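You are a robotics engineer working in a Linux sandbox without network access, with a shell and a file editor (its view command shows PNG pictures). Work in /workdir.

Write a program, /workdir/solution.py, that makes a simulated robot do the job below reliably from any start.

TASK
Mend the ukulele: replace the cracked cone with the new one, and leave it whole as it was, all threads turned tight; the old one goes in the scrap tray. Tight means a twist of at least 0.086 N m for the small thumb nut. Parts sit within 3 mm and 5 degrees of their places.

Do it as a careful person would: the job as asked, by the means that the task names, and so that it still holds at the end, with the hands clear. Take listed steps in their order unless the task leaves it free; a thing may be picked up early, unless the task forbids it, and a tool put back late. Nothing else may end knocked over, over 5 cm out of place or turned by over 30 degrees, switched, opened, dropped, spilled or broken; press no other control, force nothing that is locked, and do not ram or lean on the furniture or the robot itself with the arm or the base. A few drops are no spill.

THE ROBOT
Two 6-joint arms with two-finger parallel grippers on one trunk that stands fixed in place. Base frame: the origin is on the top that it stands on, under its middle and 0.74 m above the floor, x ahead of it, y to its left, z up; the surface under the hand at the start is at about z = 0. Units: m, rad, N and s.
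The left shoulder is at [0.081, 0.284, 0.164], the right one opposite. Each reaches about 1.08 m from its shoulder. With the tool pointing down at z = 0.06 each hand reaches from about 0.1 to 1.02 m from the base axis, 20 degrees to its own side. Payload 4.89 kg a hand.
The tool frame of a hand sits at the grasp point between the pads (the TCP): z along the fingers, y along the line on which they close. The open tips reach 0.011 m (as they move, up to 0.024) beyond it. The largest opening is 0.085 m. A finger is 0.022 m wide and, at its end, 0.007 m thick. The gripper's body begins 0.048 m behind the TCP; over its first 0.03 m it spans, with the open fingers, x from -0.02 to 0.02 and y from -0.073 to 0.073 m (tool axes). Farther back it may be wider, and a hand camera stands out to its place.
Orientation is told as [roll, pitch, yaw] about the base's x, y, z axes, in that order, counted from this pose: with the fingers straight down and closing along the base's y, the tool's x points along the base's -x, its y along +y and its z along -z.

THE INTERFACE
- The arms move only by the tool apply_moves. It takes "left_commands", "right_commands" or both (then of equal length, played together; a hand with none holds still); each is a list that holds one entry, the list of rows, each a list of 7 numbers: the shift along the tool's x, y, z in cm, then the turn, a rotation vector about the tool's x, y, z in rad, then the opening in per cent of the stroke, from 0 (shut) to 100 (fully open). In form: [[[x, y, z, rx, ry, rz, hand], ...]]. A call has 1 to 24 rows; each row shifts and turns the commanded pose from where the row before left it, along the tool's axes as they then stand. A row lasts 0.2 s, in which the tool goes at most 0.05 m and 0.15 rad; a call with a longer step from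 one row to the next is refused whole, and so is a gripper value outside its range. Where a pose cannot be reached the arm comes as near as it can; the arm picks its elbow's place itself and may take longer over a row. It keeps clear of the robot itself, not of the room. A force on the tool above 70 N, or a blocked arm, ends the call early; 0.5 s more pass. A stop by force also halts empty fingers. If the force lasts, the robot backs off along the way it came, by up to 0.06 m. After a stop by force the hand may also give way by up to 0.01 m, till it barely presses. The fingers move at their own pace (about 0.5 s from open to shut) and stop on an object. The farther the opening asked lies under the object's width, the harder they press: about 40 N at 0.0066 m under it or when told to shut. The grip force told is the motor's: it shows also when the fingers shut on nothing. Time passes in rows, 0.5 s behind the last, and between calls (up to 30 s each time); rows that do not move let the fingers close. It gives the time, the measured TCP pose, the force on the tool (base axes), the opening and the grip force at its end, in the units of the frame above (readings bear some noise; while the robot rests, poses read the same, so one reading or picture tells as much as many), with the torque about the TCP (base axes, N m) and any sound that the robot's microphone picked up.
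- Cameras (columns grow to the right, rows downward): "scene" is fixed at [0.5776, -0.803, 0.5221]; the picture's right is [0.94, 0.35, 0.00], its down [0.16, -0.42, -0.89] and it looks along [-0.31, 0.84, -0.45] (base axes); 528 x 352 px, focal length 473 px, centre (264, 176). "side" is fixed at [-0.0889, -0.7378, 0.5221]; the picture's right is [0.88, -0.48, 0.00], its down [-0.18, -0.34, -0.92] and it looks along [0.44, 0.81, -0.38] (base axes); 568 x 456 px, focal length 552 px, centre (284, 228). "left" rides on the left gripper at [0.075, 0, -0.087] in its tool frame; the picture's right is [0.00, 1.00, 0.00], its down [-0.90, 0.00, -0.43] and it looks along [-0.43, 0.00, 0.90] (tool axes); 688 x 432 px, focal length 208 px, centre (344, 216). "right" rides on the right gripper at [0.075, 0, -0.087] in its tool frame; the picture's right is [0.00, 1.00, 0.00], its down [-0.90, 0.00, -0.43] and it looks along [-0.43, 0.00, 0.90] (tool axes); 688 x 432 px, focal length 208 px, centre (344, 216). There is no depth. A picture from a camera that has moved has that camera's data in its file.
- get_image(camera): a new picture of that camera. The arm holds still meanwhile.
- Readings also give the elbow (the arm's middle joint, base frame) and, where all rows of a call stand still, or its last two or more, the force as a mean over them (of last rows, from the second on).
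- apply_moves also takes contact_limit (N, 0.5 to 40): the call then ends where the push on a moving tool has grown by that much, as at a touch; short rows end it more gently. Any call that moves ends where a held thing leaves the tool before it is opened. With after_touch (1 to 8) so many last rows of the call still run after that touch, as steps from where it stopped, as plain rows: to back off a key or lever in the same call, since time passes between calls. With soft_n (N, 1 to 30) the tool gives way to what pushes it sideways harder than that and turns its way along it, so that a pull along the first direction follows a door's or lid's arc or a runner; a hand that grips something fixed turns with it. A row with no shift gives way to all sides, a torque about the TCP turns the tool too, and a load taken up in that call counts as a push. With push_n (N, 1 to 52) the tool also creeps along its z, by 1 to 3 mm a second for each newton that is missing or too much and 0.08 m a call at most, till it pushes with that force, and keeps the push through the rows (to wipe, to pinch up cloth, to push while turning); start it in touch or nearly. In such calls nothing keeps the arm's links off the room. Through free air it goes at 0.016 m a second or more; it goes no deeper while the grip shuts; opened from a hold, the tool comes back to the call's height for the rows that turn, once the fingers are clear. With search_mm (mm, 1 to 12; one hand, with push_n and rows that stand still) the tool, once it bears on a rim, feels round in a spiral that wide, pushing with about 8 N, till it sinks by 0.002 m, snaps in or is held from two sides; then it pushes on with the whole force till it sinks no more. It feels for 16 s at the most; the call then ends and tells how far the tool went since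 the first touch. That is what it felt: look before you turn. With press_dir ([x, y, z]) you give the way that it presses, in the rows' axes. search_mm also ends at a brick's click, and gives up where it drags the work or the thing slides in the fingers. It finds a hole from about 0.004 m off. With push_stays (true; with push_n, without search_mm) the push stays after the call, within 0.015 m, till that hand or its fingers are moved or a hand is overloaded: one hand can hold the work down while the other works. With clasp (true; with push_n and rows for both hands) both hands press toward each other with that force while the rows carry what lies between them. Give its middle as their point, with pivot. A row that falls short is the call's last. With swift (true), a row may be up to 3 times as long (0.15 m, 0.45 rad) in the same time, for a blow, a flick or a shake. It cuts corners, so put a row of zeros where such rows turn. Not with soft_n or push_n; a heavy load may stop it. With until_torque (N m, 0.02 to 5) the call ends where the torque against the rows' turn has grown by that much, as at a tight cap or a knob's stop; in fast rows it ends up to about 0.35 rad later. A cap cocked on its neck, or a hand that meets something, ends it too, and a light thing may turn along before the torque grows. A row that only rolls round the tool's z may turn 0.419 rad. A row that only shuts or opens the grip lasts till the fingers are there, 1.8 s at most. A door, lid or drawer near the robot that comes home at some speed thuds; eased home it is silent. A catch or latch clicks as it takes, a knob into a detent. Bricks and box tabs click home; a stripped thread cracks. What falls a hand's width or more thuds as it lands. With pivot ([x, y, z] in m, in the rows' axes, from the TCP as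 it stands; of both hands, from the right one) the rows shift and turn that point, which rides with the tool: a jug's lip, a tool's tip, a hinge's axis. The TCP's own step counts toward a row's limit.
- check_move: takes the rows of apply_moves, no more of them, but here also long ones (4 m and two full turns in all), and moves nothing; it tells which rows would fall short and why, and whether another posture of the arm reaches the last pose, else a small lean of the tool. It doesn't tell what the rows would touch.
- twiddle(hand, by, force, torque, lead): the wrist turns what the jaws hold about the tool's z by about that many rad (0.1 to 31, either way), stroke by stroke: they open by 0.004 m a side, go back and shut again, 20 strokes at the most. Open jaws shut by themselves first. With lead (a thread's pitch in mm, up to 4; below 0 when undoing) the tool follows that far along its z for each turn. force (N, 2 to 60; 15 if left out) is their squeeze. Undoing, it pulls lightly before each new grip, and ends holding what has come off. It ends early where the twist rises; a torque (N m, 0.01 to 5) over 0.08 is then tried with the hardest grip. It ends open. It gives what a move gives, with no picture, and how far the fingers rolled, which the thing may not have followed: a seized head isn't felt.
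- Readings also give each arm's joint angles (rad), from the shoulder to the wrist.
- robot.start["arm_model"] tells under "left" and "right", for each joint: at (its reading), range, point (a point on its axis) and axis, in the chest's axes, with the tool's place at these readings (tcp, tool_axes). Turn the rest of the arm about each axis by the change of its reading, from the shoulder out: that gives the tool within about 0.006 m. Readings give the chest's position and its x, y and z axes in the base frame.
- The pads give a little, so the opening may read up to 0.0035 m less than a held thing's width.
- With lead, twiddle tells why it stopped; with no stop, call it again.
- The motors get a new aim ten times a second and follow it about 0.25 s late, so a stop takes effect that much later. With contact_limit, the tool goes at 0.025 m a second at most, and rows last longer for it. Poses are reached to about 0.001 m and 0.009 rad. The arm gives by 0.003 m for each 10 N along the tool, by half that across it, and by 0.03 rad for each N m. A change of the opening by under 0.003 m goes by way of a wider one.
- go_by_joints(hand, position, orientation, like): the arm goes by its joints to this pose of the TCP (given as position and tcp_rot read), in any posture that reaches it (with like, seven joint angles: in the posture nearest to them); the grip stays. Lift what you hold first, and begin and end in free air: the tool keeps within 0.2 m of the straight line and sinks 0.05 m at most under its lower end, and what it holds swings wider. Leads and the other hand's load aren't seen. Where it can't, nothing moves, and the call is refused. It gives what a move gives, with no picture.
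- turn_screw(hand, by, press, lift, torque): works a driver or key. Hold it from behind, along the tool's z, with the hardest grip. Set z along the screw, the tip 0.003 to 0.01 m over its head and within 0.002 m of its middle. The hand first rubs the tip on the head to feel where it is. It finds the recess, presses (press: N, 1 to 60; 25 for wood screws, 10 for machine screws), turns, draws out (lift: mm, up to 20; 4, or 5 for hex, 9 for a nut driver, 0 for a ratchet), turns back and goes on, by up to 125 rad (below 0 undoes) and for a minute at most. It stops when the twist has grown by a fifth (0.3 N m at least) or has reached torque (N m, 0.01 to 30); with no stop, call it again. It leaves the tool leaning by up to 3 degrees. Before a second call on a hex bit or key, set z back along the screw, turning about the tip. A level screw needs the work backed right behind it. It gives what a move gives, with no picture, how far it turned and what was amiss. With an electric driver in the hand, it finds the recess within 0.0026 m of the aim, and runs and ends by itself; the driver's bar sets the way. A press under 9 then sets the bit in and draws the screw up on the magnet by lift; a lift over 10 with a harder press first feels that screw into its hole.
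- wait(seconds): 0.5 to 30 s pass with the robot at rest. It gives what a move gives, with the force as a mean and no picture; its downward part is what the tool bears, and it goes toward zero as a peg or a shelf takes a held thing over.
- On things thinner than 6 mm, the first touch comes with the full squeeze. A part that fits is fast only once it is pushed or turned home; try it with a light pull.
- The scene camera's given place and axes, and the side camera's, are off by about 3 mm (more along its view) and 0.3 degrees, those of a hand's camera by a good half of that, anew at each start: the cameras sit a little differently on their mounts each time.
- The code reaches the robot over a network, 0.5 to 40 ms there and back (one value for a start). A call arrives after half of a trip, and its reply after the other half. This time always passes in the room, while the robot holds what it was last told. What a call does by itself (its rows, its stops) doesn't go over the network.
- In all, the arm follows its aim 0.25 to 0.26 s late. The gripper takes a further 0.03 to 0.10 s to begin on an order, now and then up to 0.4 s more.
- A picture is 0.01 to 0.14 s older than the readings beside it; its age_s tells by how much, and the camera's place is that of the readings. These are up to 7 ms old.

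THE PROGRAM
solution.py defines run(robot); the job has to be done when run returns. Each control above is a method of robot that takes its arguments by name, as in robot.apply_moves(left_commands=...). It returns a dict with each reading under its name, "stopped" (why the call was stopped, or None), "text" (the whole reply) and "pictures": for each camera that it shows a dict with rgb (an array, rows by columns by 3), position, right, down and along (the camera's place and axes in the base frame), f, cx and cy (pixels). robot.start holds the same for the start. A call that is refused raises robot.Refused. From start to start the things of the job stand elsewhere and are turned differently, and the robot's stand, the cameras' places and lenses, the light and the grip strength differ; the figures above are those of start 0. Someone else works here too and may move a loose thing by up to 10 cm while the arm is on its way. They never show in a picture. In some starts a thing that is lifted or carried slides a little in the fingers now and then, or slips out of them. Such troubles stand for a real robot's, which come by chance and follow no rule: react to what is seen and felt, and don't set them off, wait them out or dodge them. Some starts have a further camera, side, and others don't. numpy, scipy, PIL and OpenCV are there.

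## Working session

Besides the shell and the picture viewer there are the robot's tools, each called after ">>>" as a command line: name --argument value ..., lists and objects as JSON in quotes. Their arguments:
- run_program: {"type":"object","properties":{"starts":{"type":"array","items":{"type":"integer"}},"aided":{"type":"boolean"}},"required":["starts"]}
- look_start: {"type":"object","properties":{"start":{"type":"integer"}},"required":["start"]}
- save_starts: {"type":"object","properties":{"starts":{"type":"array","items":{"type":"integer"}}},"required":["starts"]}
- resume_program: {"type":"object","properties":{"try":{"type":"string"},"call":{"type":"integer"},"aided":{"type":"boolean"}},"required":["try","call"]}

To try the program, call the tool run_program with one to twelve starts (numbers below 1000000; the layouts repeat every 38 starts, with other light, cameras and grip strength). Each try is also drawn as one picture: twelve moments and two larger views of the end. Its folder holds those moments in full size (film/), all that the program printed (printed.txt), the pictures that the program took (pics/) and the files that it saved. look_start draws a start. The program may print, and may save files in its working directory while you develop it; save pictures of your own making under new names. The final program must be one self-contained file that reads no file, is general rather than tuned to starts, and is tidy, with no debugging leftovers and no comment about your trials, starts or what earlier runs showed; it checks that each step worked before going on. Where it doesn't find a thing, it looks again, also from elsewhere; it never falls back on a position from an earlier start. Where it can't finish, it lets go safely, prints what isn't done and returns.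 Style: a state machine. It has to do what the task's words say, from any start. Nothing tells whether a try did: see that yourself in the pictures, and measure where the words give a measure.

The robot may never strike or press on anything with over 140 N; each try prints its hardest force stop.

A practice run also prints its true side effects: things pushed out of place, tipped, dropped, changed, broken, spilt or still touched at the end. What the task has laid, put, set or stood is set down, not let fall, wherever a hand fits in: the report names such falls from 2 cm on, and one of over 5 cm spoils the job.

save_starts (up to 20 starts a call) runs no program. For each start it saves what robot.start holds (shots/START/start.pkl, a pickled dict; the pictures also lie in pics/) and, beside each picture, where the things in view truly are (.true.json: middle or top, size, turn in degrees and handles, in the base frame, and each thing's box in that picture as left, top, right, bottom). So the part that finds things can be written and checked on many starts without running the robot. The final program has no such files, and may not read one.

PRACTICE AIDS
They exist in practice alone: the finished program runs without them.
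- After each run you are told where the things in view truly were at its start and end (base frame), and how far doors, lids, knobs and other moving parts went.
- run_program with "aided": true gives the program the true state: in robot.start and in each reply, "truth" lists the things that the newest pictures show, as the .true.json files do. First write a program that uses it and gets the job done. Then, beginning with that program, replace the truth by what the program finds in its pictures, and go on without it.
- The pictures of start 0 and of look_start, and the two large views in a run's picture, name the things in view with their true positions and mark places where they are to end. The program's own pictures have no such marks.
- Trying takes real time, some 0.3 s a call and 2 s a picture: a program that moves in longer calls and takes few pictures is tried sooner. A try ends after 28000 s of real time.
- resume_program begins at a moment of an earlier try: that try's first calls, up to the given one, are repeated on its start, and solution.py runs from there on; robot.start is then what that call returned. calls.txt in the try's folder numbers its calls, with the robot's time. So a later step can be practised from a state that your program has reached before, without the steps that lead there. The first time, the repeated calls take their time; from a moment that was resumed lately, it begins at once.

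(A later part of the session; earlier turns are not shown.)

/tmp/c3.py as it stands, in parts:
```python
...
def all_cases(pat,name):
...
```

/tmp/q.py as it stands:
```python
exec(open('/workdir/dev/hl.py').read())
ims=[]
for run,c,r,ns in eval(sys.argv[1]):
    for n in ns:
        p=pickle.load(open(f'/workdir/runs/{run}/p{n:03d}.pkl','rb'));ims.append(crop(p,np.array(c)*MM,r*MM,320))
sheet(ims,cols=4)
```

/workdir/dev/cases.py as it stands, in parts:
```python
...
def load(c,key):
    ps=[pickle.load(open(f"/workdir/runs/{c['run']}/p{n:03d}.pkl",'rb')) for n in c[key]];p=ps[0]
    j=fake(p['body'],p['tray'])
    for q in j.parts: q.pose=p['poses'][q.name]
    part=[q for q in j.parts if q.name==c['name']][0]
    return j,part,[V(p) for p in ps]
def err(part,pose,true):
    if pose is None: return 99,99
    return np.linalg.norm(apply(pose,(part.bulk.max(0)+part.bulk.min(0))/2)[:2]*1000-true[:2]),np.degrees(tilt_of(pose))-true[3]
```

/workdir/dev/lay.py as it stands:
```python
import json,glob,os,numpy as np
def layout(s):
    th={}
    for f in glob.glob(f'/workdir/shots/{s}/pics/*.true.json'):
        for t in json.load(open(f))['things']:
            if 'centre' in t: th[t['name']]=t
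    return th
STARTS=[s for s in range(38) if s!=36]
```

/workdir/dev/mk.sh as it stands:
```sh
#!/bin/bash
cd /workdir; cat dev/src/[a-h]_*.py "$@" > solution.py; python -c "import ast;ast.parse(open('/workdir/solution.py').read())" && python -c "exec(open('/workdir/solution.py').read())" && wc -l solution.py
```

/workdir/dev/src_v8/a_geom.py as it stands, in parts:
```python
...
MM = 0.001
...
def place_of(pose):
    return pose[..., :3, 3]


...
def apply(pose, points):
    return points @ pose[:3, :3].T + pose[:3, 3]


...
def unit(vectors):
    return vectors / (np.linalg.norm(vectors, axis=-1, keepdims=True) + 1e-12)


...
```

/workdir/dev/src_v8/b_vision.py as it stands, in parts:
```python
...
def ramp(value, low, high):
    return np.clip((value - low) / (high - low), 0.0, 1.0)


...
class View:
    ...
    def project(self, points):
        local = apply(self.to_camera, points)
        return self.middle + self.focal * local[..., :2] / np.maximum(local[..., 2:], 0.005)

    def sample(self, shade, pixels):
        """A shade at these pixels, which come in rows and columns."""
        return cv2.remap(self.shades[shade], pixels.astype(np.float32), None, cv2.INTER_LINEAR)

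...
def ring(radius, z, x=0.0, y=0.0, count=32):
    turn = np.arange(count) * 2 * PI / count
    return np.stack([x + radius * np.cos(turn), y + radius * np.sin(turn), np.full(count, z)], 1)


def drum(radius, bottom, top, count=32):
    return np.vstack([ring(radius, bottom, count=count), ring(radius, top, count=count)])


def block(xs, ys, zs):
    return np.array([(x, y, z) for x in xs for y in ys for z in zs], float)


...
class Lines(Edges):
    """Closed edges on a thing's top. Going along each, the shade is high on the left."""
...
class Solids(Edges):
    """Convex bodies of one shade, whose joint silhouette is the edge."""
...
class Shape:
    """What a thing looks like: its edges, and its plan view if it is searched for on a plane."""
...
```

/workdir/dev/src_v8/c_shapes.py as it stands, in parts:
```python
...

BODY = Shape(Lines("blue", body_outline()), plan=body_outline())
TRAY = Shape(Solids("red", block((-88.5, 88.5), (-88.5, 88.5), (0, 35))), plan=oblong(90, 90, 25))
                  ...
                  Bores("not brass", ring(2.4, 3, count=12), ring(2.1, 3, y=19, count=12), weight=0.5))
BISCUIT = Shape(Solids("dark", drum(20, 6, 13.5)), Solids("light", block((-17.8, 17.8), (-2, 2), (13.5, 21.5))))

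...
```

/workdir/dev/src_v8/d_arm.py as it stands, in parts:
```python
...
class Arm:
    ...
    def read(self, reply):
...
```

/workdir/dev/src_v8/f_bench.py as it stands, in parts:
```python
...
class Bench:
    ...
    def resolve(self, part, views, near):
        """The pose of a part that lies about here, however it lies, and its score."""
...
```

```bash
cd /workdir && sed -n 305,372p runs/028_start144/log.txt | cut -c1-170 | grep -v "   ~" ; sed -n 538,566p runs/028_start144/log.txt | cut -c1-170 | grep -v "   ~"; sed -n 604,630p runs/028_start144/log.txt | cut -c1-170| grep -v "   ~"; grep -n -E "resolve|search|choose_grip" runs/028_start144/log.txt | sed -n '/^806/,$p' | cut -c1-170 | head -50
```

```text
[884 c288]  > search biscuit bridge
[892 c292]   pic 56 <321.2 -79.7 202.2|173 -0.3 -0.1>
[895 c295]   pic 57 <321.1 -79.2 203.1|-96 -0.1 0.1>
[899 c298]   pic 58 <321.5 -80.0 203.2|-7 0.1 -0.0>
[903 c301]   pic 59 <321.3 -79.6 202.4|84 0.2 -0.2>
[915 c305]   pic 60 <321.3 -71.3 122.9|173 -0.2 0.2>
[919 c308]   pic 61 <321.5 -71.0 123.1|-96 -0.3 0.1>
[923 c311]   pic 62 <320.8 -70.7 122.9|-7 0.1 0.0>
[927 c314]   pic 63 <321.6 -71.0 122.4|84 -0.1 -0.1>
[927 c314]   resolve biscuit bridge (. . . .) [321.0, -71.0, 62.0] -> (<321.2 -67.5 56.2|11 -7.1 42.3> 0.5217) TRUE(322 -73 f40 y174 t138)
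[943 c318]   pic 64 <330.2 -44.7 145.1|174 0.1 -0.2>
[947 c321]   pic 65 <331.2 -45.1 145.6|-96 -0.2 0.0>
[951 c324]   pic 66 <329.9 -45.3 146.0|-6 0.2 0.0>
[955 c327]   pic 67 <329.6 -44.8 144.6|83 0.2 0.0>
[955 c327]   resolve biscuit bridge (. . . .) [330.0, -45.0, 85.0] -> (<321.5 -75.4 54.5|60 12.4 -5.2> 0.3660) TRUE(322 -73 f40 y174 t138)
[971 c331]   pic 68 <273.3 -138.1 152.4|174 0.2 0.2>
[974 c334]   pic 69 <273.4 -138.0 152.7|-96 -0.3 -0.2>
[978 c337]   pic 70 <273.2 -137.4 152.3|-7 0.0 0.1>
[982 c340]   pic 71 <273.7 -137.7 152.4|83 0.1 -0.3>
[982 c340]   resolve biscuit bridge (. . . .) [273.0, -138.0, 92.0] -> (<278.2 -138.3 105.6|37 38.2 -123.6> 0.2841) TRUE(322 -73 f40 y174 t138)
[994 c345]   pic 72 <381.5 19.9 350.3|-0 25.2 -0.2>
[997 c348]   pic 73 <359.4 299.0 351.7|0 25.3 0.2>
[1000 c351]   pic 74 <519.4 302.1 348.0|0 25.3 0.2>
[1004 c354]   pic 75 <340.1 -159.8 351.1|-0 25.3 -0.1>
[1016 c358]   pic 76 <320.7 -74.9 122.7|174 -0.3 0.3>
[1020 c361]   pic 77 <320.0 -74.4 123.3|-97 0.2 0.0>
[1024 c364]   pic 78 <321.0 -74.9 123.7|-7 0.2 -0.0>
[1028 c367]   pic 79 <320.6 -74.7 123.1|83 -0.3 0.1>
[1028 c367]   resolve biscuit bridge (. . . .) [320.0, -75.0, 62.0] -> (<321.4 -67.5 56.1|-170 6.2 -42.2> 0.5296) TRUE(322 -73 f40 y174 t138)
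[1044 c371]   pic 80 <398.8 87.9 123.3|173 -0.0 0.1>
[1048 c374]   pic 81 <397.9 87.5 123.8|-97 0.1 -0.2>
[1052 c377]   pic 82 <397.8 86.6 123.1|-7 -0.1 0.0>
[1056 c380]   pic 83 <398.2 87.3 122.9|84 -0.1 0.1>
[1056 c380]   resolve biscuit bridge (. . . .) [399.0, 87.0, 61.0] -> (<394.9 73.9 93.3|143 -9.4 -157.2> 0.3219) TRUE(322 -73 f40 y174 t138)
[1071 c384]   pic 84 <352.0 -55.6 134.1|174 0.1 0.0>
[1075 c387]   pic 85 <352.2 -56.0 133.6|-97 0.2 -0.3>
[1079 c390]   pic 86 <352.4 -55.3 133.7|-6 0.0 0.3>
[1083 c393]   pic 87 <352.2 -55.2 133.9|83 0.1 0.1>
[1083 c393]   resolve biscuit bridge (. . . .) [352.0, -55.0, 73.0] -> (<321.4 -67.5 56.2|165 -15.5 -39.9> 0.4832) TRUE(322 -73 f40 y174 t138)
[1083 c393] find biscuit bridge -> None <321.4 -67.5 56.1|10 -6.2 42.2>TRUE(322 -73 f40 y174 t138)
[1083 c393] > pick biscuit bridge <329.3 -122.1 73.0|1 0.0 0.0>
[1083 c393]  choose_grip biscuit bridge <329.3 -122.1 73.0|1 0.0 0.0> -> (<318.1 -73.7 83.1|-73 16.1 10.4> 0.0400 True) 
[1098 c396]  settle <316.6 -78.8 98.2|-73 16.1 10.4> 0.0007 -> None <317.1 -79.0 98.1|-73 16.3 10.6> F[-0.6, -0.9, 0.5] gap46.9
[1101 c397]  feel_to <318.1 -73.7 83.1|-73 16.1 10.4> 4.0000 0.0020 -> False <318.6 -73.6 83.4|-73 16.3 10.6> F[-0.1, -0.5, -1.2] gap46.9
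[1101 c397]  settle <318.1 -73.7 83.1|-73 16.1 10.4> 0.0005 -> None <318.6 -73.6 83.4|-73 16.3 10.6> F[-0.1, -0.5, -1.2] gap46.9
[1102 c398]  shut -> None <318.5 -73.7 83.4|-73 16.5 10.3> F[0.5, -0.7, 0.0] gap39.8
[1102 c398]  take biscuit bridge <2.7 0.0 -27.8|85 2.4 25.1> 0.0400 -> None <2.7 0.0 -27.8|85 2.4 25.1>
[1102 c398] > stand_up
[1102 c398]  > set_down <330.0 -120.0 73.0|-133 0.0 0.0> <339.7 -109.5 97.0|-133 -25.3 0.0>
[1102 c398]   > carry <339.7 -109.5 105.0|-133 -25.3 0.0>
[1102 c398]    way (14 -55 12) (18 -63 11) (23 -70 9) (27 -76 7) (31 -84 4) (35 -91 2)
[1109 c401]    feel_to <339.7 -109.5 105.0|-133 -25.3 0.0> 3.0000 0.0030 -> False <339.7 -109.2 104.2|-133 -25.2 0.0> F[-0.3, -0.5, -0.5] gap39.8
[1109 c401]    settle <339.7 -109.5 105.0|-133 -25.3 0.0> -> None <339.7 -109.2 104.2|-133 -25.2 0.0> F[-0.3, -0.5, -0.5] gap39.8
[1111 c402]    feel_to <339.7 -109.5 89.0|-133 -25.3 0.0> -> True <340.3 -110.0 99.8|-133 -25.2 0.0> F[-0.3, 0.0, 0.3] gap39.8
[1111 c402]   lower <339.7 -109.5 97.0|-133 -25.3 0.0> 0.0080 -> 0.0028 <2.7 0.0 -27.8|85 2.4 25.1>
[1111 c402]   > let_go <330.0 -120.0 73.0|-133 0.0 0.0>
[1113 c404] ===== strip 3
[1113 c404] > find biscuit bridge
[1119 c409]  pic 88 <330.7 -120.4 144.7|-49 -0.3 0.0>
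[1119 c409]    see BODY <304.4 -18.3 73.0|1 0.0 0.0> s0.95 
[1119 c409]    see BISCUIT <331.5 -120.9 73.0|-52 0.0 0.0> s0.47 TRUE(331 -120 f73 y116 t180)
[1119 c409]  > search biscuit bridge
[1125 c413]   pic 89 <331.8 -119.9 202.6|174 -0.2 -0.1>
[1129 c416]   pic 90 <331.2 -120.1 203.3|-97 -0.1 0.2>
[1929 c832] find biscuit bridge -> None <330.9 -120.1 94.7|-52 0.7 179.2>TRUE(331 -120 f73 y116 t180)
[1929 c832] > pick biscuit bridge <329.7 -122.0 73.0|1 0.0 0.0>
[1929 c832]  choose_grip biscuit bridge <329.7 -122.0 73.0|1 0.0 0.0> -> (<341.7 -117.8 98.9|-167 -51.5 -0.4> 0.0400 True) 
[1952 c837]  settle <353.9 -115.1 108.9|-167 -51.5 -0.4> 0.0007 -> None <353.6 -114.9 109.8|-167 -51.4 -0.6> F[0.1, -0.3, -0.6] gap52.3
[1954 c838]  feel_to <341.7 -117.8 98.9|-167 -51.5 -0.4> 4.0000 0.0020 -> False <341.6 -118.5 99.9|-167 -51.5 -0.6> F[0.0, 0.3, -0.1] gap52.3
[1955 c839]  settle <341.7 -117.8 98.9|-167 -51.5 -0.4> 0.0005 -> None <341.9 -117.6 98.1|-167 -51.5 -0.6> F[0.0, -1.2, 0.1] gap52.3
[1956 c840]  shut -> None <341.8 -117.6 98.0|-167 -51.8 0.1> F[0.7, -0.6, -0.3] gap39.6
[1956 c840]  take biscuit bridge <3.6 0.0 -11.2|107 -19.5 -132.5> 0.0400 -> None <3.6 0.0 -11.2|107 -19.5 -132.5>
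[1956 c840] > stand_up
[1956 c840]  > set_down <250.0 -175.0 73.0|-137 0.0 0.0> <235.3 -188.6 101.1|-137 51.6 -0.0>
[1956 c840]   > carry <235.3 -188.6 109.1|-137 51.6 -0.0>
[1956 c840]    way (37 -99 2) (26 -129 10) (7 -149 14) (-13 -159 16) (-40 -166 14) (-69 -170 2)
[1965 c844]    feel_to <235.3 -188.6 109.1|-137 51.6 -0.0> 3.0000 0.0030 -> False <235.5 -187.8 109.2|-137 51.7 -0.2> F[-0.3, -0.7, 0.0] gap39.6
[1968 c847]    settle <235.3 -188.6 109.1|-137 51.6 -0.0> -> None <235.5 -188.4 108.8|-138 51.7 -0.2> F[-0.5, 0.4, -0.5] gap39.6
[1970 c848]    feel_to <235.3 -188.6 93.1|-137 51.6 -0.0> -> True <235.5 -188.6 101.6|-137 51.7 -0.1> F[-0.6, -0.8, 0.8] gap39.6
[1970 c848]   lower <235.3 -188.6 101.1|-137 51.6 -0.0> 0.0080 -> 0.0005 <3.6 0.0 -11.2|107 -19.5 -132.5>
[1970 c848]   > let_go <250.0 -175.0 73.0|-137 0.0 0.0>
[1972 c850] ===== strip 7
[1972 c850] > find biscuit bridge
[1972 c850]  > search biscuit bridge
[1977 c854]   pic 217 <240.0 -185.0 201.9|173 -0.2 -0.2>
[2154 c955] find biscuit bridge -> None <169.8 -224.2 20.7|-59 -7.6 -155.6>TRUE(174 -223 f-7 y105 t156)
[2154 c955] > pick biscuit bridge <329.7 -122.0 73.0|1 0.0 0.0>
[2154 c955]  choose_grip biscuit bridge <329.7 -122.0 73.0|1 0.0 0.0> -> (<171.9 -225.1 30.0|-177 -7.5 -6.0> 0.0400 True) 
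[2173 c959]  settle <174.0 -226.6 45.8|-177 -7.5 -6.0> 0.0007 -> None <173.9 -227.1 46.9|-177 -7.4 -6.0> F[0.2, -0.1, 0.0] gap51.8
[2175 c960]  feel_to <171.9 -225.1 30.0|-177 -7.5 -6.0> 4.0000 0.0020 -> False <172.0 -225.3 29.7|-177 -7.6 -5.6> F[0.1, 0.4, 0.2] gap51.8
[2175 c960]  settle <171.9 -225.1 30.0|-177 -7.5 -6.0> 0.0005 -> None <172.0 -225.3 29.7|-177 -7.6 -5.6> F[0.1, 0.4, 0.2] gap51.8
[2177 c961]  shut -> None <172.0 -225.2 29.7|-177 -7.6 -5.6> F[0.2, -0.2, 0.3] gap39.2
[2177 c961]  take biscuit bridge <0.8 0.0 -9.5|118 -16.4 -151.6> 0.0400 -> None <0.8 0.0 -9.5|118 -16.4 -151.6>
[2177 c961] > stand_up
[2177 c961]  > set_down <250.0 -185.0 73.0|-177 0.0 0.0> <243.5 -185.3 107.1|-177 0.0 0.0>
[2177 c961]   > carry <243.5 -185.3 115.1|-177 0.0 0.0>
[2177 c961]    way (-132 -207 -30) (-120 -194 -26) (-106 -185 -12) (-92 -180 7) (-76 -174 10) (-61 -167 10)
[2185 c964]    feel_to <243.5 -185.3 115.1|-177 0.0 0.0> 3.0000 0.0030 -> False <244.3 -186.2 114.5|-177 0.0 -0.3> F[-0.1, -0.6, -0.4] gap39.2
[2186 c966]    settle <243.5 -185.3 115.1|-177 0.0 0.0> -> None <243.3 -185.3 115.4|-177 0.0 -0.3> F[0.1, -0.5, 0.1] gap39.2
[2190 c967]    feel_to <243.5 -185.3 99.1|-177 0.0 0.0> -> True <243.0 -185.1 103.4|-177 -0.2 0.2> F[-0.7, 0.0, 0.4] gap39.2
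[2190 c967]   lower <243.5 -185.3 107.1|-177 0.0 0.0> 0.0080 -> -0.0037 <0.8 0.0 -9.5|118 -16.4 -151.6>
[2190 c967]   > let_go <250.0 -185.0 73.0|-177 0.0 0.0>
[2192 c969] ===== strip 8
[2192 c969] > find biscuit bridge
[2192 c969]  > search biscuit bridge
[2197 c972]   pic 249 <242.2 -185.5 202.9|174 0.2 -0.1>
806:[2994 c1397]  > search biscuit bridge
815:[3045 c1423]   resolve biscuit bridge (. . . .) [246.0, -185.0, 86.0] -> (<243.8 -186.6 93.4|-93 8.1 -156.3> 0.4501) TRUE(248 -186 f66 y105 t156)
820:[3072 c1436]   resolve biscuit bridge (. . . .) [218.0, -102.0, 84.0] -> (<210.0 -114.4 67.0|-100 -3.0 -70.0> 0.4446) TRUE(248 -186 f66 y105 t156)
825:[3100 c1449]   resolve biscuit bridge (. . . .) [239.0, -125.0, 96.0] -> (<208.4 -105.6 80.1|-85 -7.9 -68.1> 0.3867) TRUE(248 -186 f66 y105 t156)
834:[3148 c1476]   resolve biscuit bridge (. . . .) [247.0, -185.0, 90.0] -> (<243.8 -186.6 93.2|-91 7.2 -156.1> 0.4590) TRUE(248 -186 f66 y105 t156)
839:[3173 c1489]   resolve biscuit bridge (. . . .) [258.0, -14.0, 76.0] -> (<240.0 -30.5 85.0|111 14.3 145.1> 0.2795) TRUE(248 -186 f66 y105 t156)
844:[3200 c1502]   resolve biscuit bridge (. . . .) [333.0, 110.0, 68.0] -> (<324.6 92.8 93.8|-5 -1.6 171.1> 0.4225) TRUE(248 -186 f66 y105 t156)
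845:[3200 c1502]   !! TROUBLE search the biscuit bridge was not found
849:[3209 c1503]  > search biscuit bridge
858:[3252 c1529]   resolve biscuit bridge (. . . .) [248.0, -188.0, 87.0] -> (<243.8 -186.6 93.3|-90 7.3 -156.3> 0.4520) TRUE(248 -186 f66 y105 t156)
863:[3279 c1542]   resolve biscuit bridge (. . . .) [284.0, -195.0, 89.0] -> (<251.7 -184.5 75.7|-99 10.1 22.2> 0.4486) TRUE(248 -186 f66 y105 t156)
868:[3306 c1555]   resolve biscuit bridge (. . . .) [230.0, -151.0, 91.0] -> (<251.8 -184.7 75.3|-171 24.8 -2.7> 0.4649) TRUE(248 -186 f66 y105 t156)
877:[3354 c1582]   resolve biscuit bridge (. . . .) [247.0, -188.0, 88.0] -> (<243.8 -186.8 93.3|-87 5.4 -155.6> 0.4462) TRUE(248 -186 f66 y105 t156)
882:[3381 c1595]   resolve biscuit bridge (. . . .) [401.0, 86.0, 68.0] -> (<393.6 78.1 90.6|-36 -1.6 149.8> 0.3815) TRUE(248 -186 f66 y105 t156)
887:[3408 c1608]   resolve biscuit bridge (. . . .) [279.0, -171.0, 89.0] -> (<243.9 -186.5 93.3|-63 -6.3 -156.4> 0.4806) TRUE(248 -186 f66 y105 t156)
890:[3408 c1608]  choose_grip biscuit bridge <329.7 -122.0 73.0|1 0.0 0.0> -> (<257.1 -182.4 101.9|-165 -45.6 2.3> 0.0400 True) 
920:[3455 c1635]  > search biscuit bridge
929:[3494 c1661]   resolve biscuit bridge (. . . .) [228.0, -192.0, 87.0] -> (<227.7 -191.5 73.0|108 0.0 0.0> 0.8500) TRUE(228 -191 f73 y-72 t0)
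932:[3494 c1661]  choose_grip biscuit bridge <329.7 -122.0 73.0|1 0.0 0.0> -> (<227.7 -191.5 112.2|-72 0.0 0.0> 0.0040 False) 
980:[3540 c1695]  choose_grip cracked cone <479.5 221.3 4.0|75 0.0 0.0> -> (<304.7 -18.3 88.6|-0 0.0 0.0> 0.0400 False) 
1033:[3622 c1750]  choose_grip new cone <304.7 -18.2 45.0|1 0.0 0.0> -> (<103.8 229.1 43.6|90 0.0 0.0> 0.0400 False) 
1087:[3695 c1796]  choose_grip biscuit bridge <304.6 -18.4 66.0|1 0.0 0.0> -> (<330.4 -121.5 112.2|0 0.0 0.0> 0.0040 False) 
1137:[3731 c1831]  choose_grip cover plate <304.3 -18.2 73.0|1 0.0 0.0> -> (<286.2 291.0 42.3|1 0.0 0.0> 0.0160 False) 
1190:[3780 c1866]  choose_grip tailpiece <303.7 65.6 75.0|1 0.0 0.0> -> (<364.7 -181.3 96.3|-89 0.0 0.0> 0.0340 False) 
1255:[3829 c1905]  choose_grip far nut <370.6 -69.3 75.0|1 0.0 0.0> -> (<293.8 -127.5 100.3|0 0.0 0.0> 0.0180 False) 
1364:[3908 c1969]  choose_grip far nut <370.4 -70.2 75.0|0 0.0 0.0> -> (<292.5 -127.2 100.3|-0 0.0 0.0> 0.0180 False) 
1456:[4152 c2042]  choose_grip tail nut <302.2 66.1 78.0|1 0.0 0.0> -> (<270.5 -126.9 105.0|0 0.0 0.0> 0.0180 False) 
1479:[4173 c2059]  > search tail nut
1488:[4215 c2085]   resolve tail nut (. . . .) [226.0, -6.0, 85.0] -> (<225.8 -5.5 73.8|159 -1.0 -3.4> 0.8149) TRUE(226 -6 f75 y-18 t0)
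1493:[4215 c2085]  choose_grip tail nut <302.1 65.7 78.0|1 0.0 0.0> -> (<225.6 -7.5 105.7|-0 -0.3 3.5> 0.0180 False) 
1529:[4262 c2117]  choose_grip tail nut <302.1 65.7 78.0|1 0.0 0.0> -> (<268.4 -126.7 105.0|-0 0.0 0.0> 0.0180 False) 
1603:[4498 c2177]  choose_grip near nut <238.1 -71.2 75.0|1 0.0 0.0> -> (<246.9 -127.0 100.3|0 0.0 0.0> 0.0180 False) 
```

```bash
cd /workdir && python /tmp/q.py "[('028_start144',(322,-73,58),45,(60,61,62,63)),('028_start144',(331,-120,85),45,(93,94,95,96)),('028_start144',(248,-186,85),45,(253,254,255,256)),('028_start144',(174,-223,12),45,(221,222,223,224))]" && cat /tmp/c3.py; cat /tmp/c1.py; cat dev/hl.py
```

```text
exec(open('/workdir/dev/cases.py').read())
import re
def all_cases(pat,name):
    for d in sorted(glob.glob('/workdir/runs/'+pat)):
        if not os.path.exists(d+'/log.txt'): continue
        pics=[]
        for l in open(d+'/log.txt'):
            m=re.search(r' pic (\d+) <',l)
            if m: pics.append(int(m[1]))
            m=re.search(r'resolve (.*?) \((.*?)\) \[(.*?)\] -> .* (\S+)\) TRUE\((\S+) (\S+) f(\S+) y\S+ t(\S+)\)',l)
            if m and m[1].endswith(name): yield dict(run=d.split('/')[-1],name=m[1],close=pics[-len(m[2].split()):],near=np.array(eval(m[3]))*MM,old=float(m[4]),true=np.array(list(map(float,m.groups()[4:]))))
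for c in all_cases(sys.argv[2],sys.argv[1]):
    j,part,vs=load(c,'close');t=time.time()
    pose,s=j.resolve(part,vs,c['near'])
    print(c['run'],c['close'][0],c['true'].astype(int).tolist(),'off%d'%np.linalg.norm(c['near'][:2]*1000-c['true'][:2]),'old %.2f new %.2f'%(c['old'],s),'err %.0f %.0f'%err(part,pose,c['true']),'yaw %.0f'%(np.degrees(angles_of(pose)[0]) if pose is not None else 0),'%.0fs'%(time.time()-t),flush=True)
exec(open('/workdir/dev/cases.py').read())
out=[]
for c in cases('0[12][15781]_start*',sys.argv[1],3):
    j,part,vs=load(c,'close');t=time.time()
    pose,s=j.resolve(part,vs,c['near'])
    x=''
    if part.shape is CONE and pose is not None:
        x=' rim %.2f boss %.2f grain %.2f'%(*[np.mean([Shape(g).score(v,pose) for v in vs]) for g in CONE.groups],np.mean([CONE.contrast(v,pose[None])[0] for v in vs]))
    print(c['run'][:3]+c['run'][9:],c['name'][:3],c['close'][0],c['true'].astype(int).tolist(),'off%d'%np.linalg.norm(c['near'][:2]*1000-c['true'][:2]),'s%.2f'%s,'err %.0f %.0f'%err(part,pose,c['true']),x,'%.0fs'%(time.time()-t),flush=True)
    out.append((c,pose))
pickle.dump(out,open('/tmp/c1_%s.pkl'%sys.argv[1],'wb'))
import time
exec(open('/workdir/dev/vt.py').read())
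def drops(name,pat='013_start*'):
    for d in sorted(glob.glob('/workdir/runs/'+pat)):
        for r in pickle.load(open(d+'/drops.pkl','rb')):
            if r['name'].endswith(name): r['run']=d.split('/')[-1];yield r
def crop(p,c,r,size):
    v=V(p);uv=v.project(np.array(c));h=r*208/np.linalg.norm(apply(v.to_camera,np.array(c)))
    return np.array(Image.fromarray(p['rgb']).crop([int(uv[0]-h),int(uv[1]-h),int(uv[0]+h),int(uv[1]+h)]).resize((size,size),Image.BICUBIC))
class FakeRobot:
    start=pickle.load(open('/workdir/shots/3/start.pkl','rb'))
def fake(body,tray=frame(0.55,0.25)):
    j=Job(FakeRobot());j.note_body(body);j.tray=tray;j.arm=j.left;return j
```

View /tmp/a.png

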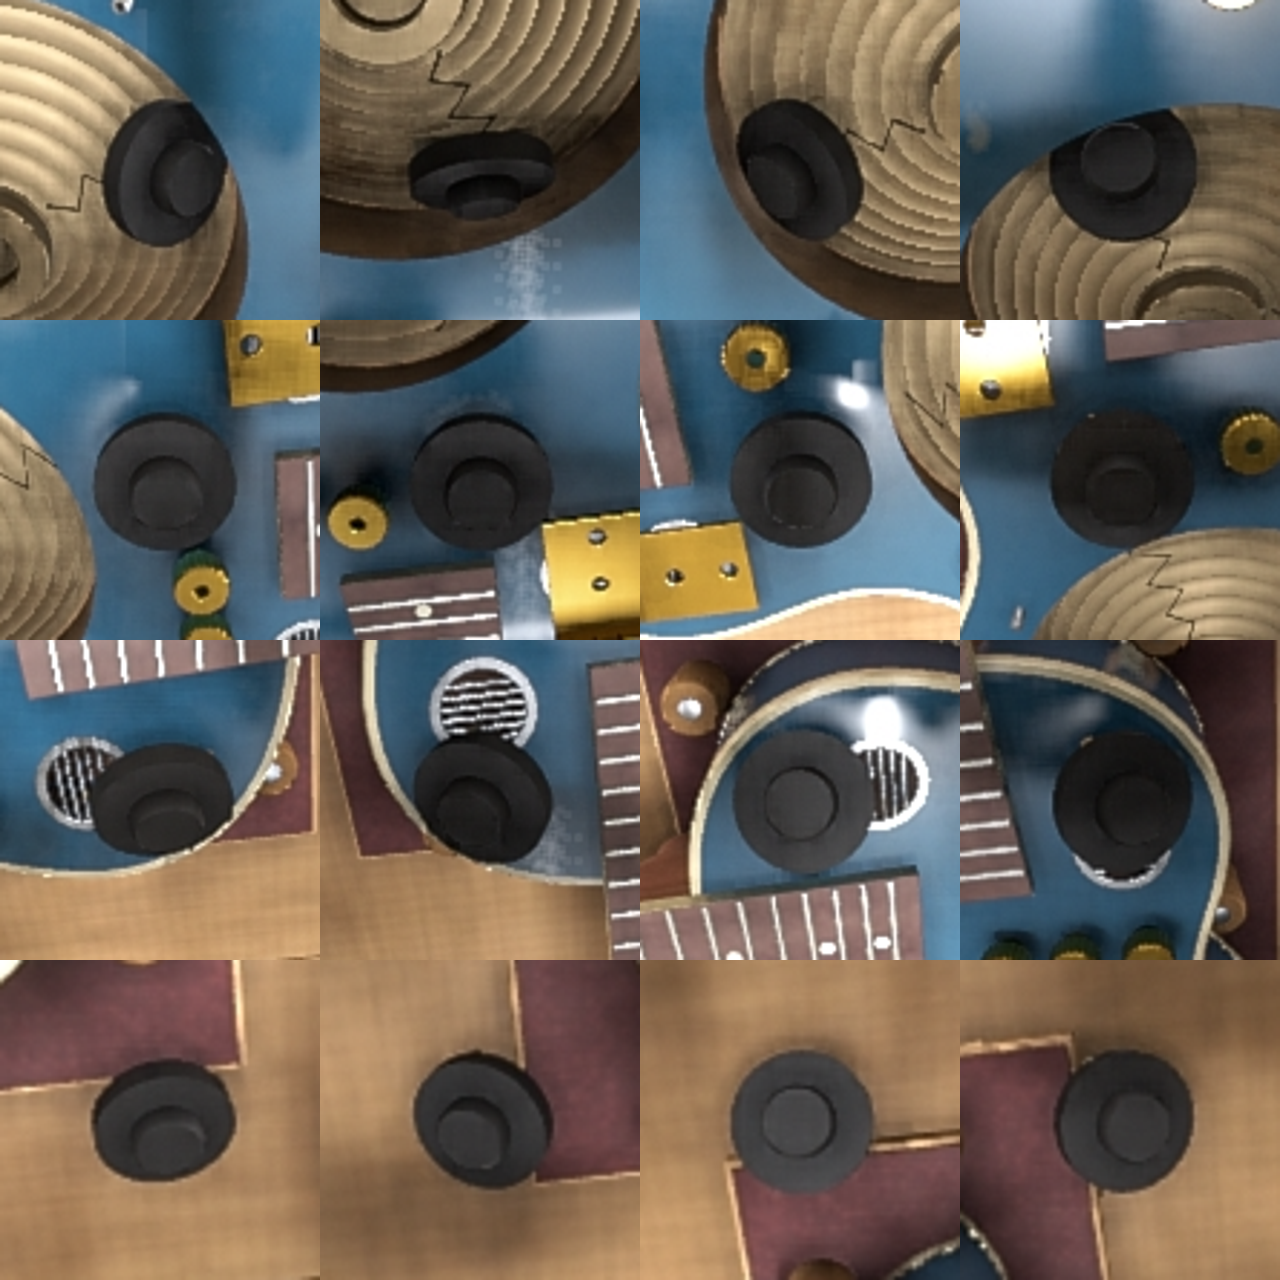

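```bash
cd /workdir && cat dev/ed.py; cat dev/cases.py; nproc; python - <<'E'
exec(open('/workdir/dev/ed.py').read())
p='/workdir/dev/src/c_shapes.py'
s=open(p).read()
s=s.replace('''BODY = Shape(Lines("blue"''','''class SaddledDisc(Shape):
    """The biscuit bridge. From below it shows no saddle, only a plain dark face."""

    def __init__(self):
        self.underside = Shape(Solids("dark", drum(20, 6, 13.5), drum(10, 0, 6)))
        self.face = np.stack([ring(radius, 6) for radius in (4, 8, 12, 16)]) * MM
        super().__init__(Solids("dark", drum(20, 6, 13.5)), Solids("light", block((-17.8, 17.8), (-2, 2), (13.5, 21.5))))

    def score(self, view, pose):
        if unit(view.eye - place_of(pose)) @ pose[:3, 2] > -0.4:
            return super().score(view, pose)
        light = view.sample("light", view.project(apply(pose, self.face)))
        plain = ramp(np.percentile(light, 95) - np.median(light), 1.0, 0.5)
        return float(0.8 * plain * ramp(self.underside.score(view, pose), 0.4, 1.0))


BODY = Shape(Lines("blue"''')
s=s.replace('''BISCUIT = Shape(Solids("dark", drum(20, 6, 13.5)), Solids("light", block((-17.8, 17.8), (-2, 2), (13.5, 21.5))))''','BISCUIT = SaddledDisc()')
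open(p,'w').write(s)
E
grep -l "resolve biscuit" runs/*/log.txt | while read f; do echo -n "$(basename $(dirname $f)):$(grep -c 'resolve biscuit' $f) "; done
```

```text
def sub(f,a,b,n=1):
    p='/workdir/dev/src/'+f;s=open(p).read();assert s.count(a)==n,(f,a,s.count(a));open(p,'w').write(s.replace(a,b))
def cut(f,a,b,new):
    p='/workdir/dev/src/'+f;s=open(p).read();assert s.count(a)==1,(f,a,s.count(a));i=s.index(a);j=s.index(b,i+1) if b else len(s);open(p,'w').write(s[:i]+new+s[j:])
# logged searches: cases(pattern, name) -> (run, far views, close views, near, truth)
import re
exec(open('/workdir/dev/hl.py').read())
def cases(pat,name,most=2):
    for d in sorted(glob.glob('/workdir/runs/'+pat)):
        if not os.path.exists(d+'/log.txt'): continue
        pics=[];n=0
        for l in open(d+'/log.txt'):
            if '> search' in l: pics=[]
            m=re.search(r' pic (\d+) <\S+ \S+ (\S+)\|',l)
            if m: pics.append(int(m[1]))
            m=re.search(r'resolve (.*?) \((.*?)\) \[(.*?)\] -> .*TRUE\((\S+) (\S+) f(\S+) y\S+ t(\S+)\)',l)
            if m and pics is not None:
                k=len(m[2].split())
                if m[1].endswith(name) and len(pics)>k and len(pics)<=k+4:
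                    n+=1
                    if n<=most: yield dict(run=d.split('/')[-1],name=m[1],far=pics[:-k],close=pics[-k:],near=np.array(eval(m[3]))*MM,true=np.array(list(map(float,m.groups()[3:]))))
                pics=pics+[0]*5
import os
def load(c,key):
    ps=[pickle.load(open(f"/workdir/runs/{c['run']}/p{n:03d}.pkl",'rb')) for n in c[key]];p=ps[0]
    j=fake(p['body'],p['tray'])
    for q in j.parts: q.pose=p['poses'][q.name]
    part=[q for q in j.parts if q.name==c['name']][0]
    return j,part,[V(p) for p in ps]
def err(part,pose,true):
    if pose is None: return 99,99
    return np.linalg.norm(apply(pose,(part.bulk.max(0)+part.bulk.min(0))/2)[:2]*1000-true[:2]),np.degrees(tilt_of(pose))-true[3]
2
018_start48:3 018_start49:1 018_start52:1 018_start55:1 018_start56:1 018_start59:12 018_start61:1 018_start67:1 021_start108:1 021_start80:1 021_start84:1 021_start87:1 027_start127:2 027_start128:1 027_start129:1 027_start130:4 027_start131:1 027_start136:2 028_start137:1 028_start138:1 028_start139:1 028_start140:1 028_start141:2 028_start143:2 028_start144:73 028_start145:1 028_start146:2 028_start148:1 
```

```bash
cd /workdir && head -5 dev/vt.py; dev/mk.sh; (OMP_NUM_THREADS=1 python /tmp/c3.py 'biscuit bridge' '028_start144' > /tmp/b1.txt 2>&1 &) ; (OMP_NUM_THREADS=1 python /tmp/c3.py 'biscuit bridge' '0[12][187]_start*[0-35-9]' > /tmp/b2.txt 2>&1; OMP_NUM_THREADS=1 python /tmp/c3.py 'biscuit bridge' '021_start84' >> /tmp/b2.txt 2>&1); cut -c1-110 /tmp/b2.txt; echo; cut -c13-110 /tmp/b1.txt
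```

```text
import sys,glob,pickle; sys.path.insert(0,'/workdir/dev')
for f in sorted(glob.glob('/workdir/dev/'+__import__('os').environ.get('SRC','src')+'/[a-h]_*.py')): exec(compile(open(f).read(),f,'exec'))
from vis import P,sheet,save,Image
import lay
NOM=np.eye(4);NOM[:3,:3]=np.diag(TOOL_AXES)@np.array([[0,1,0],[-.9026,0,-.4305],[-.4305,0,.9026]]).T;NOM[:3,3]=[-.075,0,.087]
1863 solution.py
018_start48 65 [374, -49, 73, 0] off0 old 0.86 new 0.86 err 0 0 yaw -0 7s
018_start48 75 [370, -28, 47, 37] off2 old 0.82 new 0.82 err 0 -0 yaw 9 6s
018_start48 83 [371, -26, 47, 34] off1 old 0.83 new 0.83 err 0 1 yaw 7 5s
018_start49 39 [328, -111, 73, 0] off1 old 0.87 new 0.88 err 1 0 yaw -180 7s
018_start52 82 [305, -18, 66, 0] off0 old 0.93 new 0.94 err 1 0 yaw 1 7s
018_start55 76 [320, -78, 48, 34] off2 old 0.83 new 0.83 err 1 1 yaw 7 6s
018_start56 54 [367, -26, 49, 27] off2 old 0.90 new 0.90 err 1 0 yaw -177 5s
018_start59 46 [378, -72, 73, 0] off2 old 0.85 new 0.85 err 0 0 yaw 179 5s
018_start59 77 [370, -21, 46, 18] off0 old 0.91 new 0.91 err 0 1 yaw 3 5s
018_start59 85 [370, -21, 45, 18] off1 old 0.90 new 0.90 err 0 1 yaw 3 6s
018_start59 93 [370, -21, 45, 18] off2 old 0.88 new 0.88 err 0 1 yaw -177 6s
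018_start59 101 [370, -21, 45, 18] off2 old 0.90 new 0.90 err 0 1 yaw 3 8s
018_start59 109 [370, -21, 45, 18] off1 old 0.90 new 0.90 err 1 1 yaw -177 7s
018_start59 117 [370, -21, 45, 18] off2 old 0.90 new 0.90 err 0 1 yaw 3 9s
018_start59 125 [370, -22, 45, 18] off1 old 0.90 new 0.90 err 0 1 yaw -177 7s
018_start59 133 [370, -22, 45, 18] off1 old 0.90 new 0.90 err 0 1 yaw 3 7s
018_start59 141 [370, -22, 45, 18] off1 old 0.88 new 0.88 err 0 1 yaw -177 7s
018_start59 149 [370, -22, 45, 18] off1 old 0.90 new 0.90 err 0 1 yaw -177 6s
018_start59 157 [370, -22, 45, 18] off2 old 0.88 new 0.88 err 0 1 yaw 3 5s
018_start61 67 [253, 33, 66, 0] off1 old 0.92 new 0.92 err 1 0 yaw -179 6s
018_start67 67 [330, -113, 73, 0] off0 old 0.86 new 0.86 err 0 0 yaw 179 5s
021_start108 92 [330, -117, 73, 0] off1 old 0.88 new 0.88 err 0 0 yaw 180 6s
021_start80 75 [376, -77, 45, 38] off2 old 0.81 new 0.81 err 1 -1 yaw 5 6s
021_start87 66 [331, -122, 73, 0] off2 old 0.85 new 0.85 err 0 0 yaw 0 6s
027_start127 63 [307, -33, 72, 0] off1 old 0.94 new 0.94 err 0 0 yaw 1 5s
027_start127 103 [304, -18, 66, 0] off1 old 0.93 new 0.93 err 0 0 yaw 0 4s
027_start128 107 [307, -28, 72, 0] off1 old 0.93 new 0.93 err 0 0 yaw 1 4s
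027_start129 78 [318, -72, 46, 18] off1 old 0.89 new 0.89 err 0 2 yaw -1 5s
027_start130 61 [318, -73, 46, 18] off1 old 0.91 new 0.91 err 0 1 yaw -180 5s
027_start130 69 [318, -73, 46, 18] off2 old 0.92 new 0.92 err 0 1 yaw -180 6s
027_start130 77 [318, -73, 46, 18] off2 old 0.91 new 0.91 err 0 1 yaw 0 6s
027_start130 85 [318, -73, 46, 18] off2 old 0.91 new 0.91 err 0 0 yaw -180 7s
027_start131 99 [308, -33, 72, 0] off1 old 0.93 new 0.93 err 0 0 yaw -179 6s
027_start136 119 [258, -27, 72, 0] off1 old 0.94 new 0.94 err 0 0 yaw 0 6s
027_start136 132 [275, -102, 73, 0] off0 old 0.89 new 0.89 err 1 0 yaw 180 5s
028_start137 75 [256, 32, 66, 0] off1 old 0.94 new 0.94 err 0 0 yaw 180 6s
028_start138 62 [354, 23, 72, 0] off0 old 0.94 new 0.94 err 0 0 yaw -180 5s
028_start139 108 [376, -59, 73, 0] off0 old 0.85 new 0.85 err 1 0 yaw -180 5s
028_start140 60 [279, -124, 73, 0] off1 old 0.78 new 0.78 err 0 0 yaw 0 6s
028_start141 90 [272, -72, 45, 18] off1 old 0.90 new 0.90 err 0 1 yaw 169 5s
028_start141 98 [272, -72, 45, 18] off1 old 0.90 new 0.90 err 0 1 yaw 168 5s
028_start143 78 [330, -122, 73, 0] off1 old 0.85 new 0.85 err 1 0 yaw 1 6s
028_start143 105 [304, -18, 66, 0] off2 old 0.91 new 0.91 err 0 0 yaw -177 5s
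028_start145 109 [306, -19, 66, 0] off1 old 0.93 new 0.93 err 0 0 yaw -180 5s
028_start146 66 [330, -122, 73, 0] off1 old 0.79 new 0.79 err 0 0 yaw 179 6s
028_start146 94 [304, -18, 66, 0] off0 old 0.93 new 0.94 err 1 0 yaw -0 6s
028_start148 96 [353, -17, 66, 0] off0 old 0.93 new 0.93 err 0 0 yaw 180 5s
021_start84 62 [308, -27, 72, 0] off1 old 0.93 new 0.93 err 1 0 yaw -179 5s

 60 [322, -73, 40, 138] off2 old 0.52 new 0.52 err 2 -95 yaw -171 7s
 64 [322, -73, 40, 138] off29 old 0.37 new 0.59 err 0 -0 yaw -9 7s
 68 [322, -73, 40, 138] off81 old 0.28 new 0.29 err 99 -93 yaw -102 6s
 76 [322, -73, 40, 138] off2 old 0.53 new 0.53 err 2 -96 yaw 14 6s
 80 [322, -73, 40, 138] off177 old 0.32 new 0.33 err 171 -80 yaw -63 8s
 84 [322, -73, 40, 138] off34 old 0.48 new 0.44 err 1 4 yaw -42 5s
 93 [331, -120, 73, 180] off1 old 0.47 new 0.54 err 1 -1 yaw -21 5s
 97 [331, -120, 73, 180] off39 old 0.39 new 0.51 err 0 -0 yaw 67 5s
 101 [331, -120, 73, 180] off29 old 0.40 new 0.41 err 0 -1 yaw -18 6s
 109 [331, -120, 73, 180] off4 old 0.47 new 0.55 err 0 -1 yaw 44 6s
 113 [331, -120, 73, 180] off223 old 0.35 new 0.35 err 215 -99 yaw -47 8s
 117 [331, -120, 73, 180] off140 old 0.32 new 0.27 err 138 -153 yaw -9 8s
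 125 [331, -120, 73, 180] off62 old 0.30 new 0.27 err 66 -101 yaw 54 8s
 129 [331, -120, 73, 180] off0 old 0.47 new 0.52 err 0 -1 yaw 168 7s
 133 [331, -120, 73, 180] off137 old 0.29 new 0.29 err 144 -112 yaw -162 8s
 141 [331, -120, 73, 180] off2 old 0.48 new 0.55 err 0 -2 yaw -22 8s
 145 [331, -120, 73, 180] off35 old 0.43 new 0.47 err 0 -1 yaw 154 7s
 149 [331, -120, 73, 180] off222 old 0.38 new 0.31 err 221 -118 yaw 118 5s
 157 [331, -120, 73, 180] off66 old 0.30 new 0.34 err 81 -103 yaw -71 6s
 161 [331, -120, 73, 180] off2 old 0.48 new 0.54 err 0 -1 yaw -32 6s
 165 [331, -120, 73, 180] off32 old 0.36 new 0.44 err 0 -2 yaw 147 5s
 173 [331, -120, 73, 180] off1 old 0.47 new 0.52 err 0 -1 yaw -139 5s
 177 [331, -120, 73, 180] off140 old 0.27 new 0.28 err 150 -139 yaw -103 5s
 181 [331, -120, 73, 180] off69 old 0.38 new 0.42 err 62 -107 yaw 82 5s
 189 [331, -120, 73, 180] off1 old 0.48 new 0.55 err 0 -0 yaw -140 5s
 193 [331, -120, 73, 180] off67 old 0.33 new 0.29 err 68 -100 yaw 58 6s
 197 [331, -120, 73, 180] off107 old 0.33 new 0.26 err 112 -93 yaw 137 6s
 205 [331, -120, 73, 180] off0 old 0.47 new 0.53 err 0 -1 yaw 134 7s
 209 [331, -120, 73, 180] off224 old 0.40 new 0.36 err 213 -121 yaw -62 5s
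 213 [331, -120, 73, 180] off66 old 0.33 new 0.27 err 73 -103 yaw 1 5s
 221 [174, -223, -7, 156] off0 old 0.49 new 0.62 err 0 -1 yaw -98 5s
 225 [174, -223, -7, 156] off144 old 0.39 new 0.36 err 129 -95 yaw -85 5s
 229 [174, -223, -7, 156] off123 old 0.41 new 0.43 err 116 -85 yaw -102 5s
 237 [174, -223, -7, 156] off1 old 0.48 new 0.60 err 0 -1 yaw -98 6s
 241 [174, -223, -7, 156] off37 old 0.52 new 0.54 err 0 -2 yaw 137 7s
 245 [174, -223, -7, 156] off212 old 0.31 new 0.34 err 226 -38 yaw 59 5s
 253 [248, -186, 66, 156] off1 old 0.44 new 0.55 err 1 -1 yaw -79 5s
 257 [248, -186, 66, 156] off38 old 0.40 new 0.30 err 39 -94 yaw -131 6s
 261 [248, -186, 66, 156] off36 old 0.50 new 0.60 err 1 -0 yaw 107 7s
 269 [248, -186, 66, 156] off1 old 0.45 new 0.56 err 1 -1 yaw -58 5s
 273 [248, -186, 66, 156] off206 old 0.39 new 0.37 err 212 -75 yaw 59 6s
 277 [248, -186, 66, 156] off170 old 0.27 new 0.23 err 175 -44 yaw -169 7s
 285 [248, -186, 66, 156] off1 old 0.44 new 0.52 err 1 -1 yaw 105 6s
 289 [248, -186, 66, 156] off43 old 0.34 new 0.34 err 13 -79 yaw -39 6s
 293 [248, -186, 66, 156] off98 old 0.43 new 0.40 err 116 -75 yaw 122 6s
 301 [248, -186, 66, 156] off1 old 0.45 new 0.56 err 1 -1 yaw -93 5s
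```

```bash
cd /workdir; pkill -f c3.py; cat > /tmp/c4.py <<'E'
exec(open('/tmp/c3.py').read().split('for c in all_cases')[0])
want=eval(sys.argv[2])
for c in all_cases(sys.argv[1],'biscuit bridge'):
    if want and c['close'][0] not in want: continue
    j,part,vs=load(c,'close')
    pose,s=j.resolve(part,vs,c['near'])
    B=part.shape
    def pl(v):
        l=v.sample('light',v.project(apply(pose,B.face)));return np.percentile(l,95)-np.median(l)
    print(c['close'][0],c['true'].astype(int).tolist(),'s%.2f'%s,'err %.0f %.0f'%err(part,pose,c['true']),'disc',[round(B.underside.score(v,pose),2) for v in vs],'spread',[round(float(pl(v)),2) for v in vs],'face',[round(float(unit(v.eye-place_of(pose))@pose[:3,2]),2) for v in vs],flush=True)
E
OMP_NUM_THREADS=1 python /tmp/c4.py 028_start144 "[60,64,76,84,93,97,221,237,253,261,181,229,293]"
```

```text
60 [322, -73, 40, 138] s0.52 err 2 -95 disc [0.9, 0.83, 0.98, 0.76] spread [0.39, 0.85, 0.36, 0.23] face [0.72, 0.38, 0.63, 0.96]
64 [322, -73, 40, 138] s0.59 err 0 -0 disc [1.0, 0.48, 0.9, 0.82] spread [0.31, 0.44, 0.28, 0.22] face [-0.56, -0.24, -0.5, -0.88]
76 [322, -73, 40, 138] s0.53 err 2 -96 disc [0.88, 0.82, 0.97, 0.74] spread [0.38, 0.54, 0.49, 0.22] face [0.74, 0.41, 0.65, 0.97]
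84 [322, -73, 40, 138] s0.44 err 1 4 disc [0.89, 0.56, 0.8, 0.71] spread [0.26, 0.51, 0.28, 0.85] face [-0.57, -0.31, -0.62, -0.93]
93 [331, -120, 73, 180] s0.54 err 1 -1 disc [0.85, 0.78, 0.92, 0.66] spread [0.21, 0.26, 0.34, 0.42] face [-0.88, -0.87, -0.88, -0.89]
97 [331, -120, 73, 180] s0.51 err 0 -0 disc [0.79, 0.78, 0.67, 0.89] spread [0.09, 0.19, 0.34, 0.37] face [-0.77, -0.85, -0.97, -0.87]
181 [331, -120, 73, 180] s0.42 err 62 -107 disc [0.55, 0.4, 0.08, 0.39] spread [0.34, 1.0, 0.53, 1.2] face [-0.05, 0.32, 0.7, 0.36]
221 [174, -223, -7, 156] s0.62 err 0 -1 disc [1.0, 0.93, 0.67, 0.91] spread [0.1, 0.12, 0.08, 0.13] face [-0.68, -0.77, -0.98, -0.9]
229 [174, -223, -7, 156] s0.43 err 116 -85 disc [0.09, 0.39, 0.49, 0.4] spread [0.19, 0.37, 0.47, 1.2] face [0.71, 0.31, -0.05, 0.38]
237 [174, -223, -7, 156] s0.60 err 0 -1 disc [1.0, 0.93, 0.65, 0.91] spread [0.08, 0.11, 0.09, 0.12] face [-0.68, -0.78, -0.98, -0.9]
253 [248, -186, 66, 156] s0.55 err 1 -1 disc [0.97, 0.97, 0.51, 0.8] spread [0.16, 0.31, 0.19, 0.42] face [-0.59, -0.72, -0.98, -0.86]
261 [248, -186, 66, 156] s0.60 err 1 -0 disc [0.84, 0.97, 0.81, 0.77] spread [0.36, 0.35, 0.1, 0.24] face [-0.52, -0.6, -0.93, -0.86]
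293 [248, -186, 66, 156] s0.40 err 116 -75 disc [0.12, 0.3, 0.38, 0.48] spread [0.09, 0.61, 0.45, 0.71] face [0.5, 0.46, -0.13, -0.06]
```

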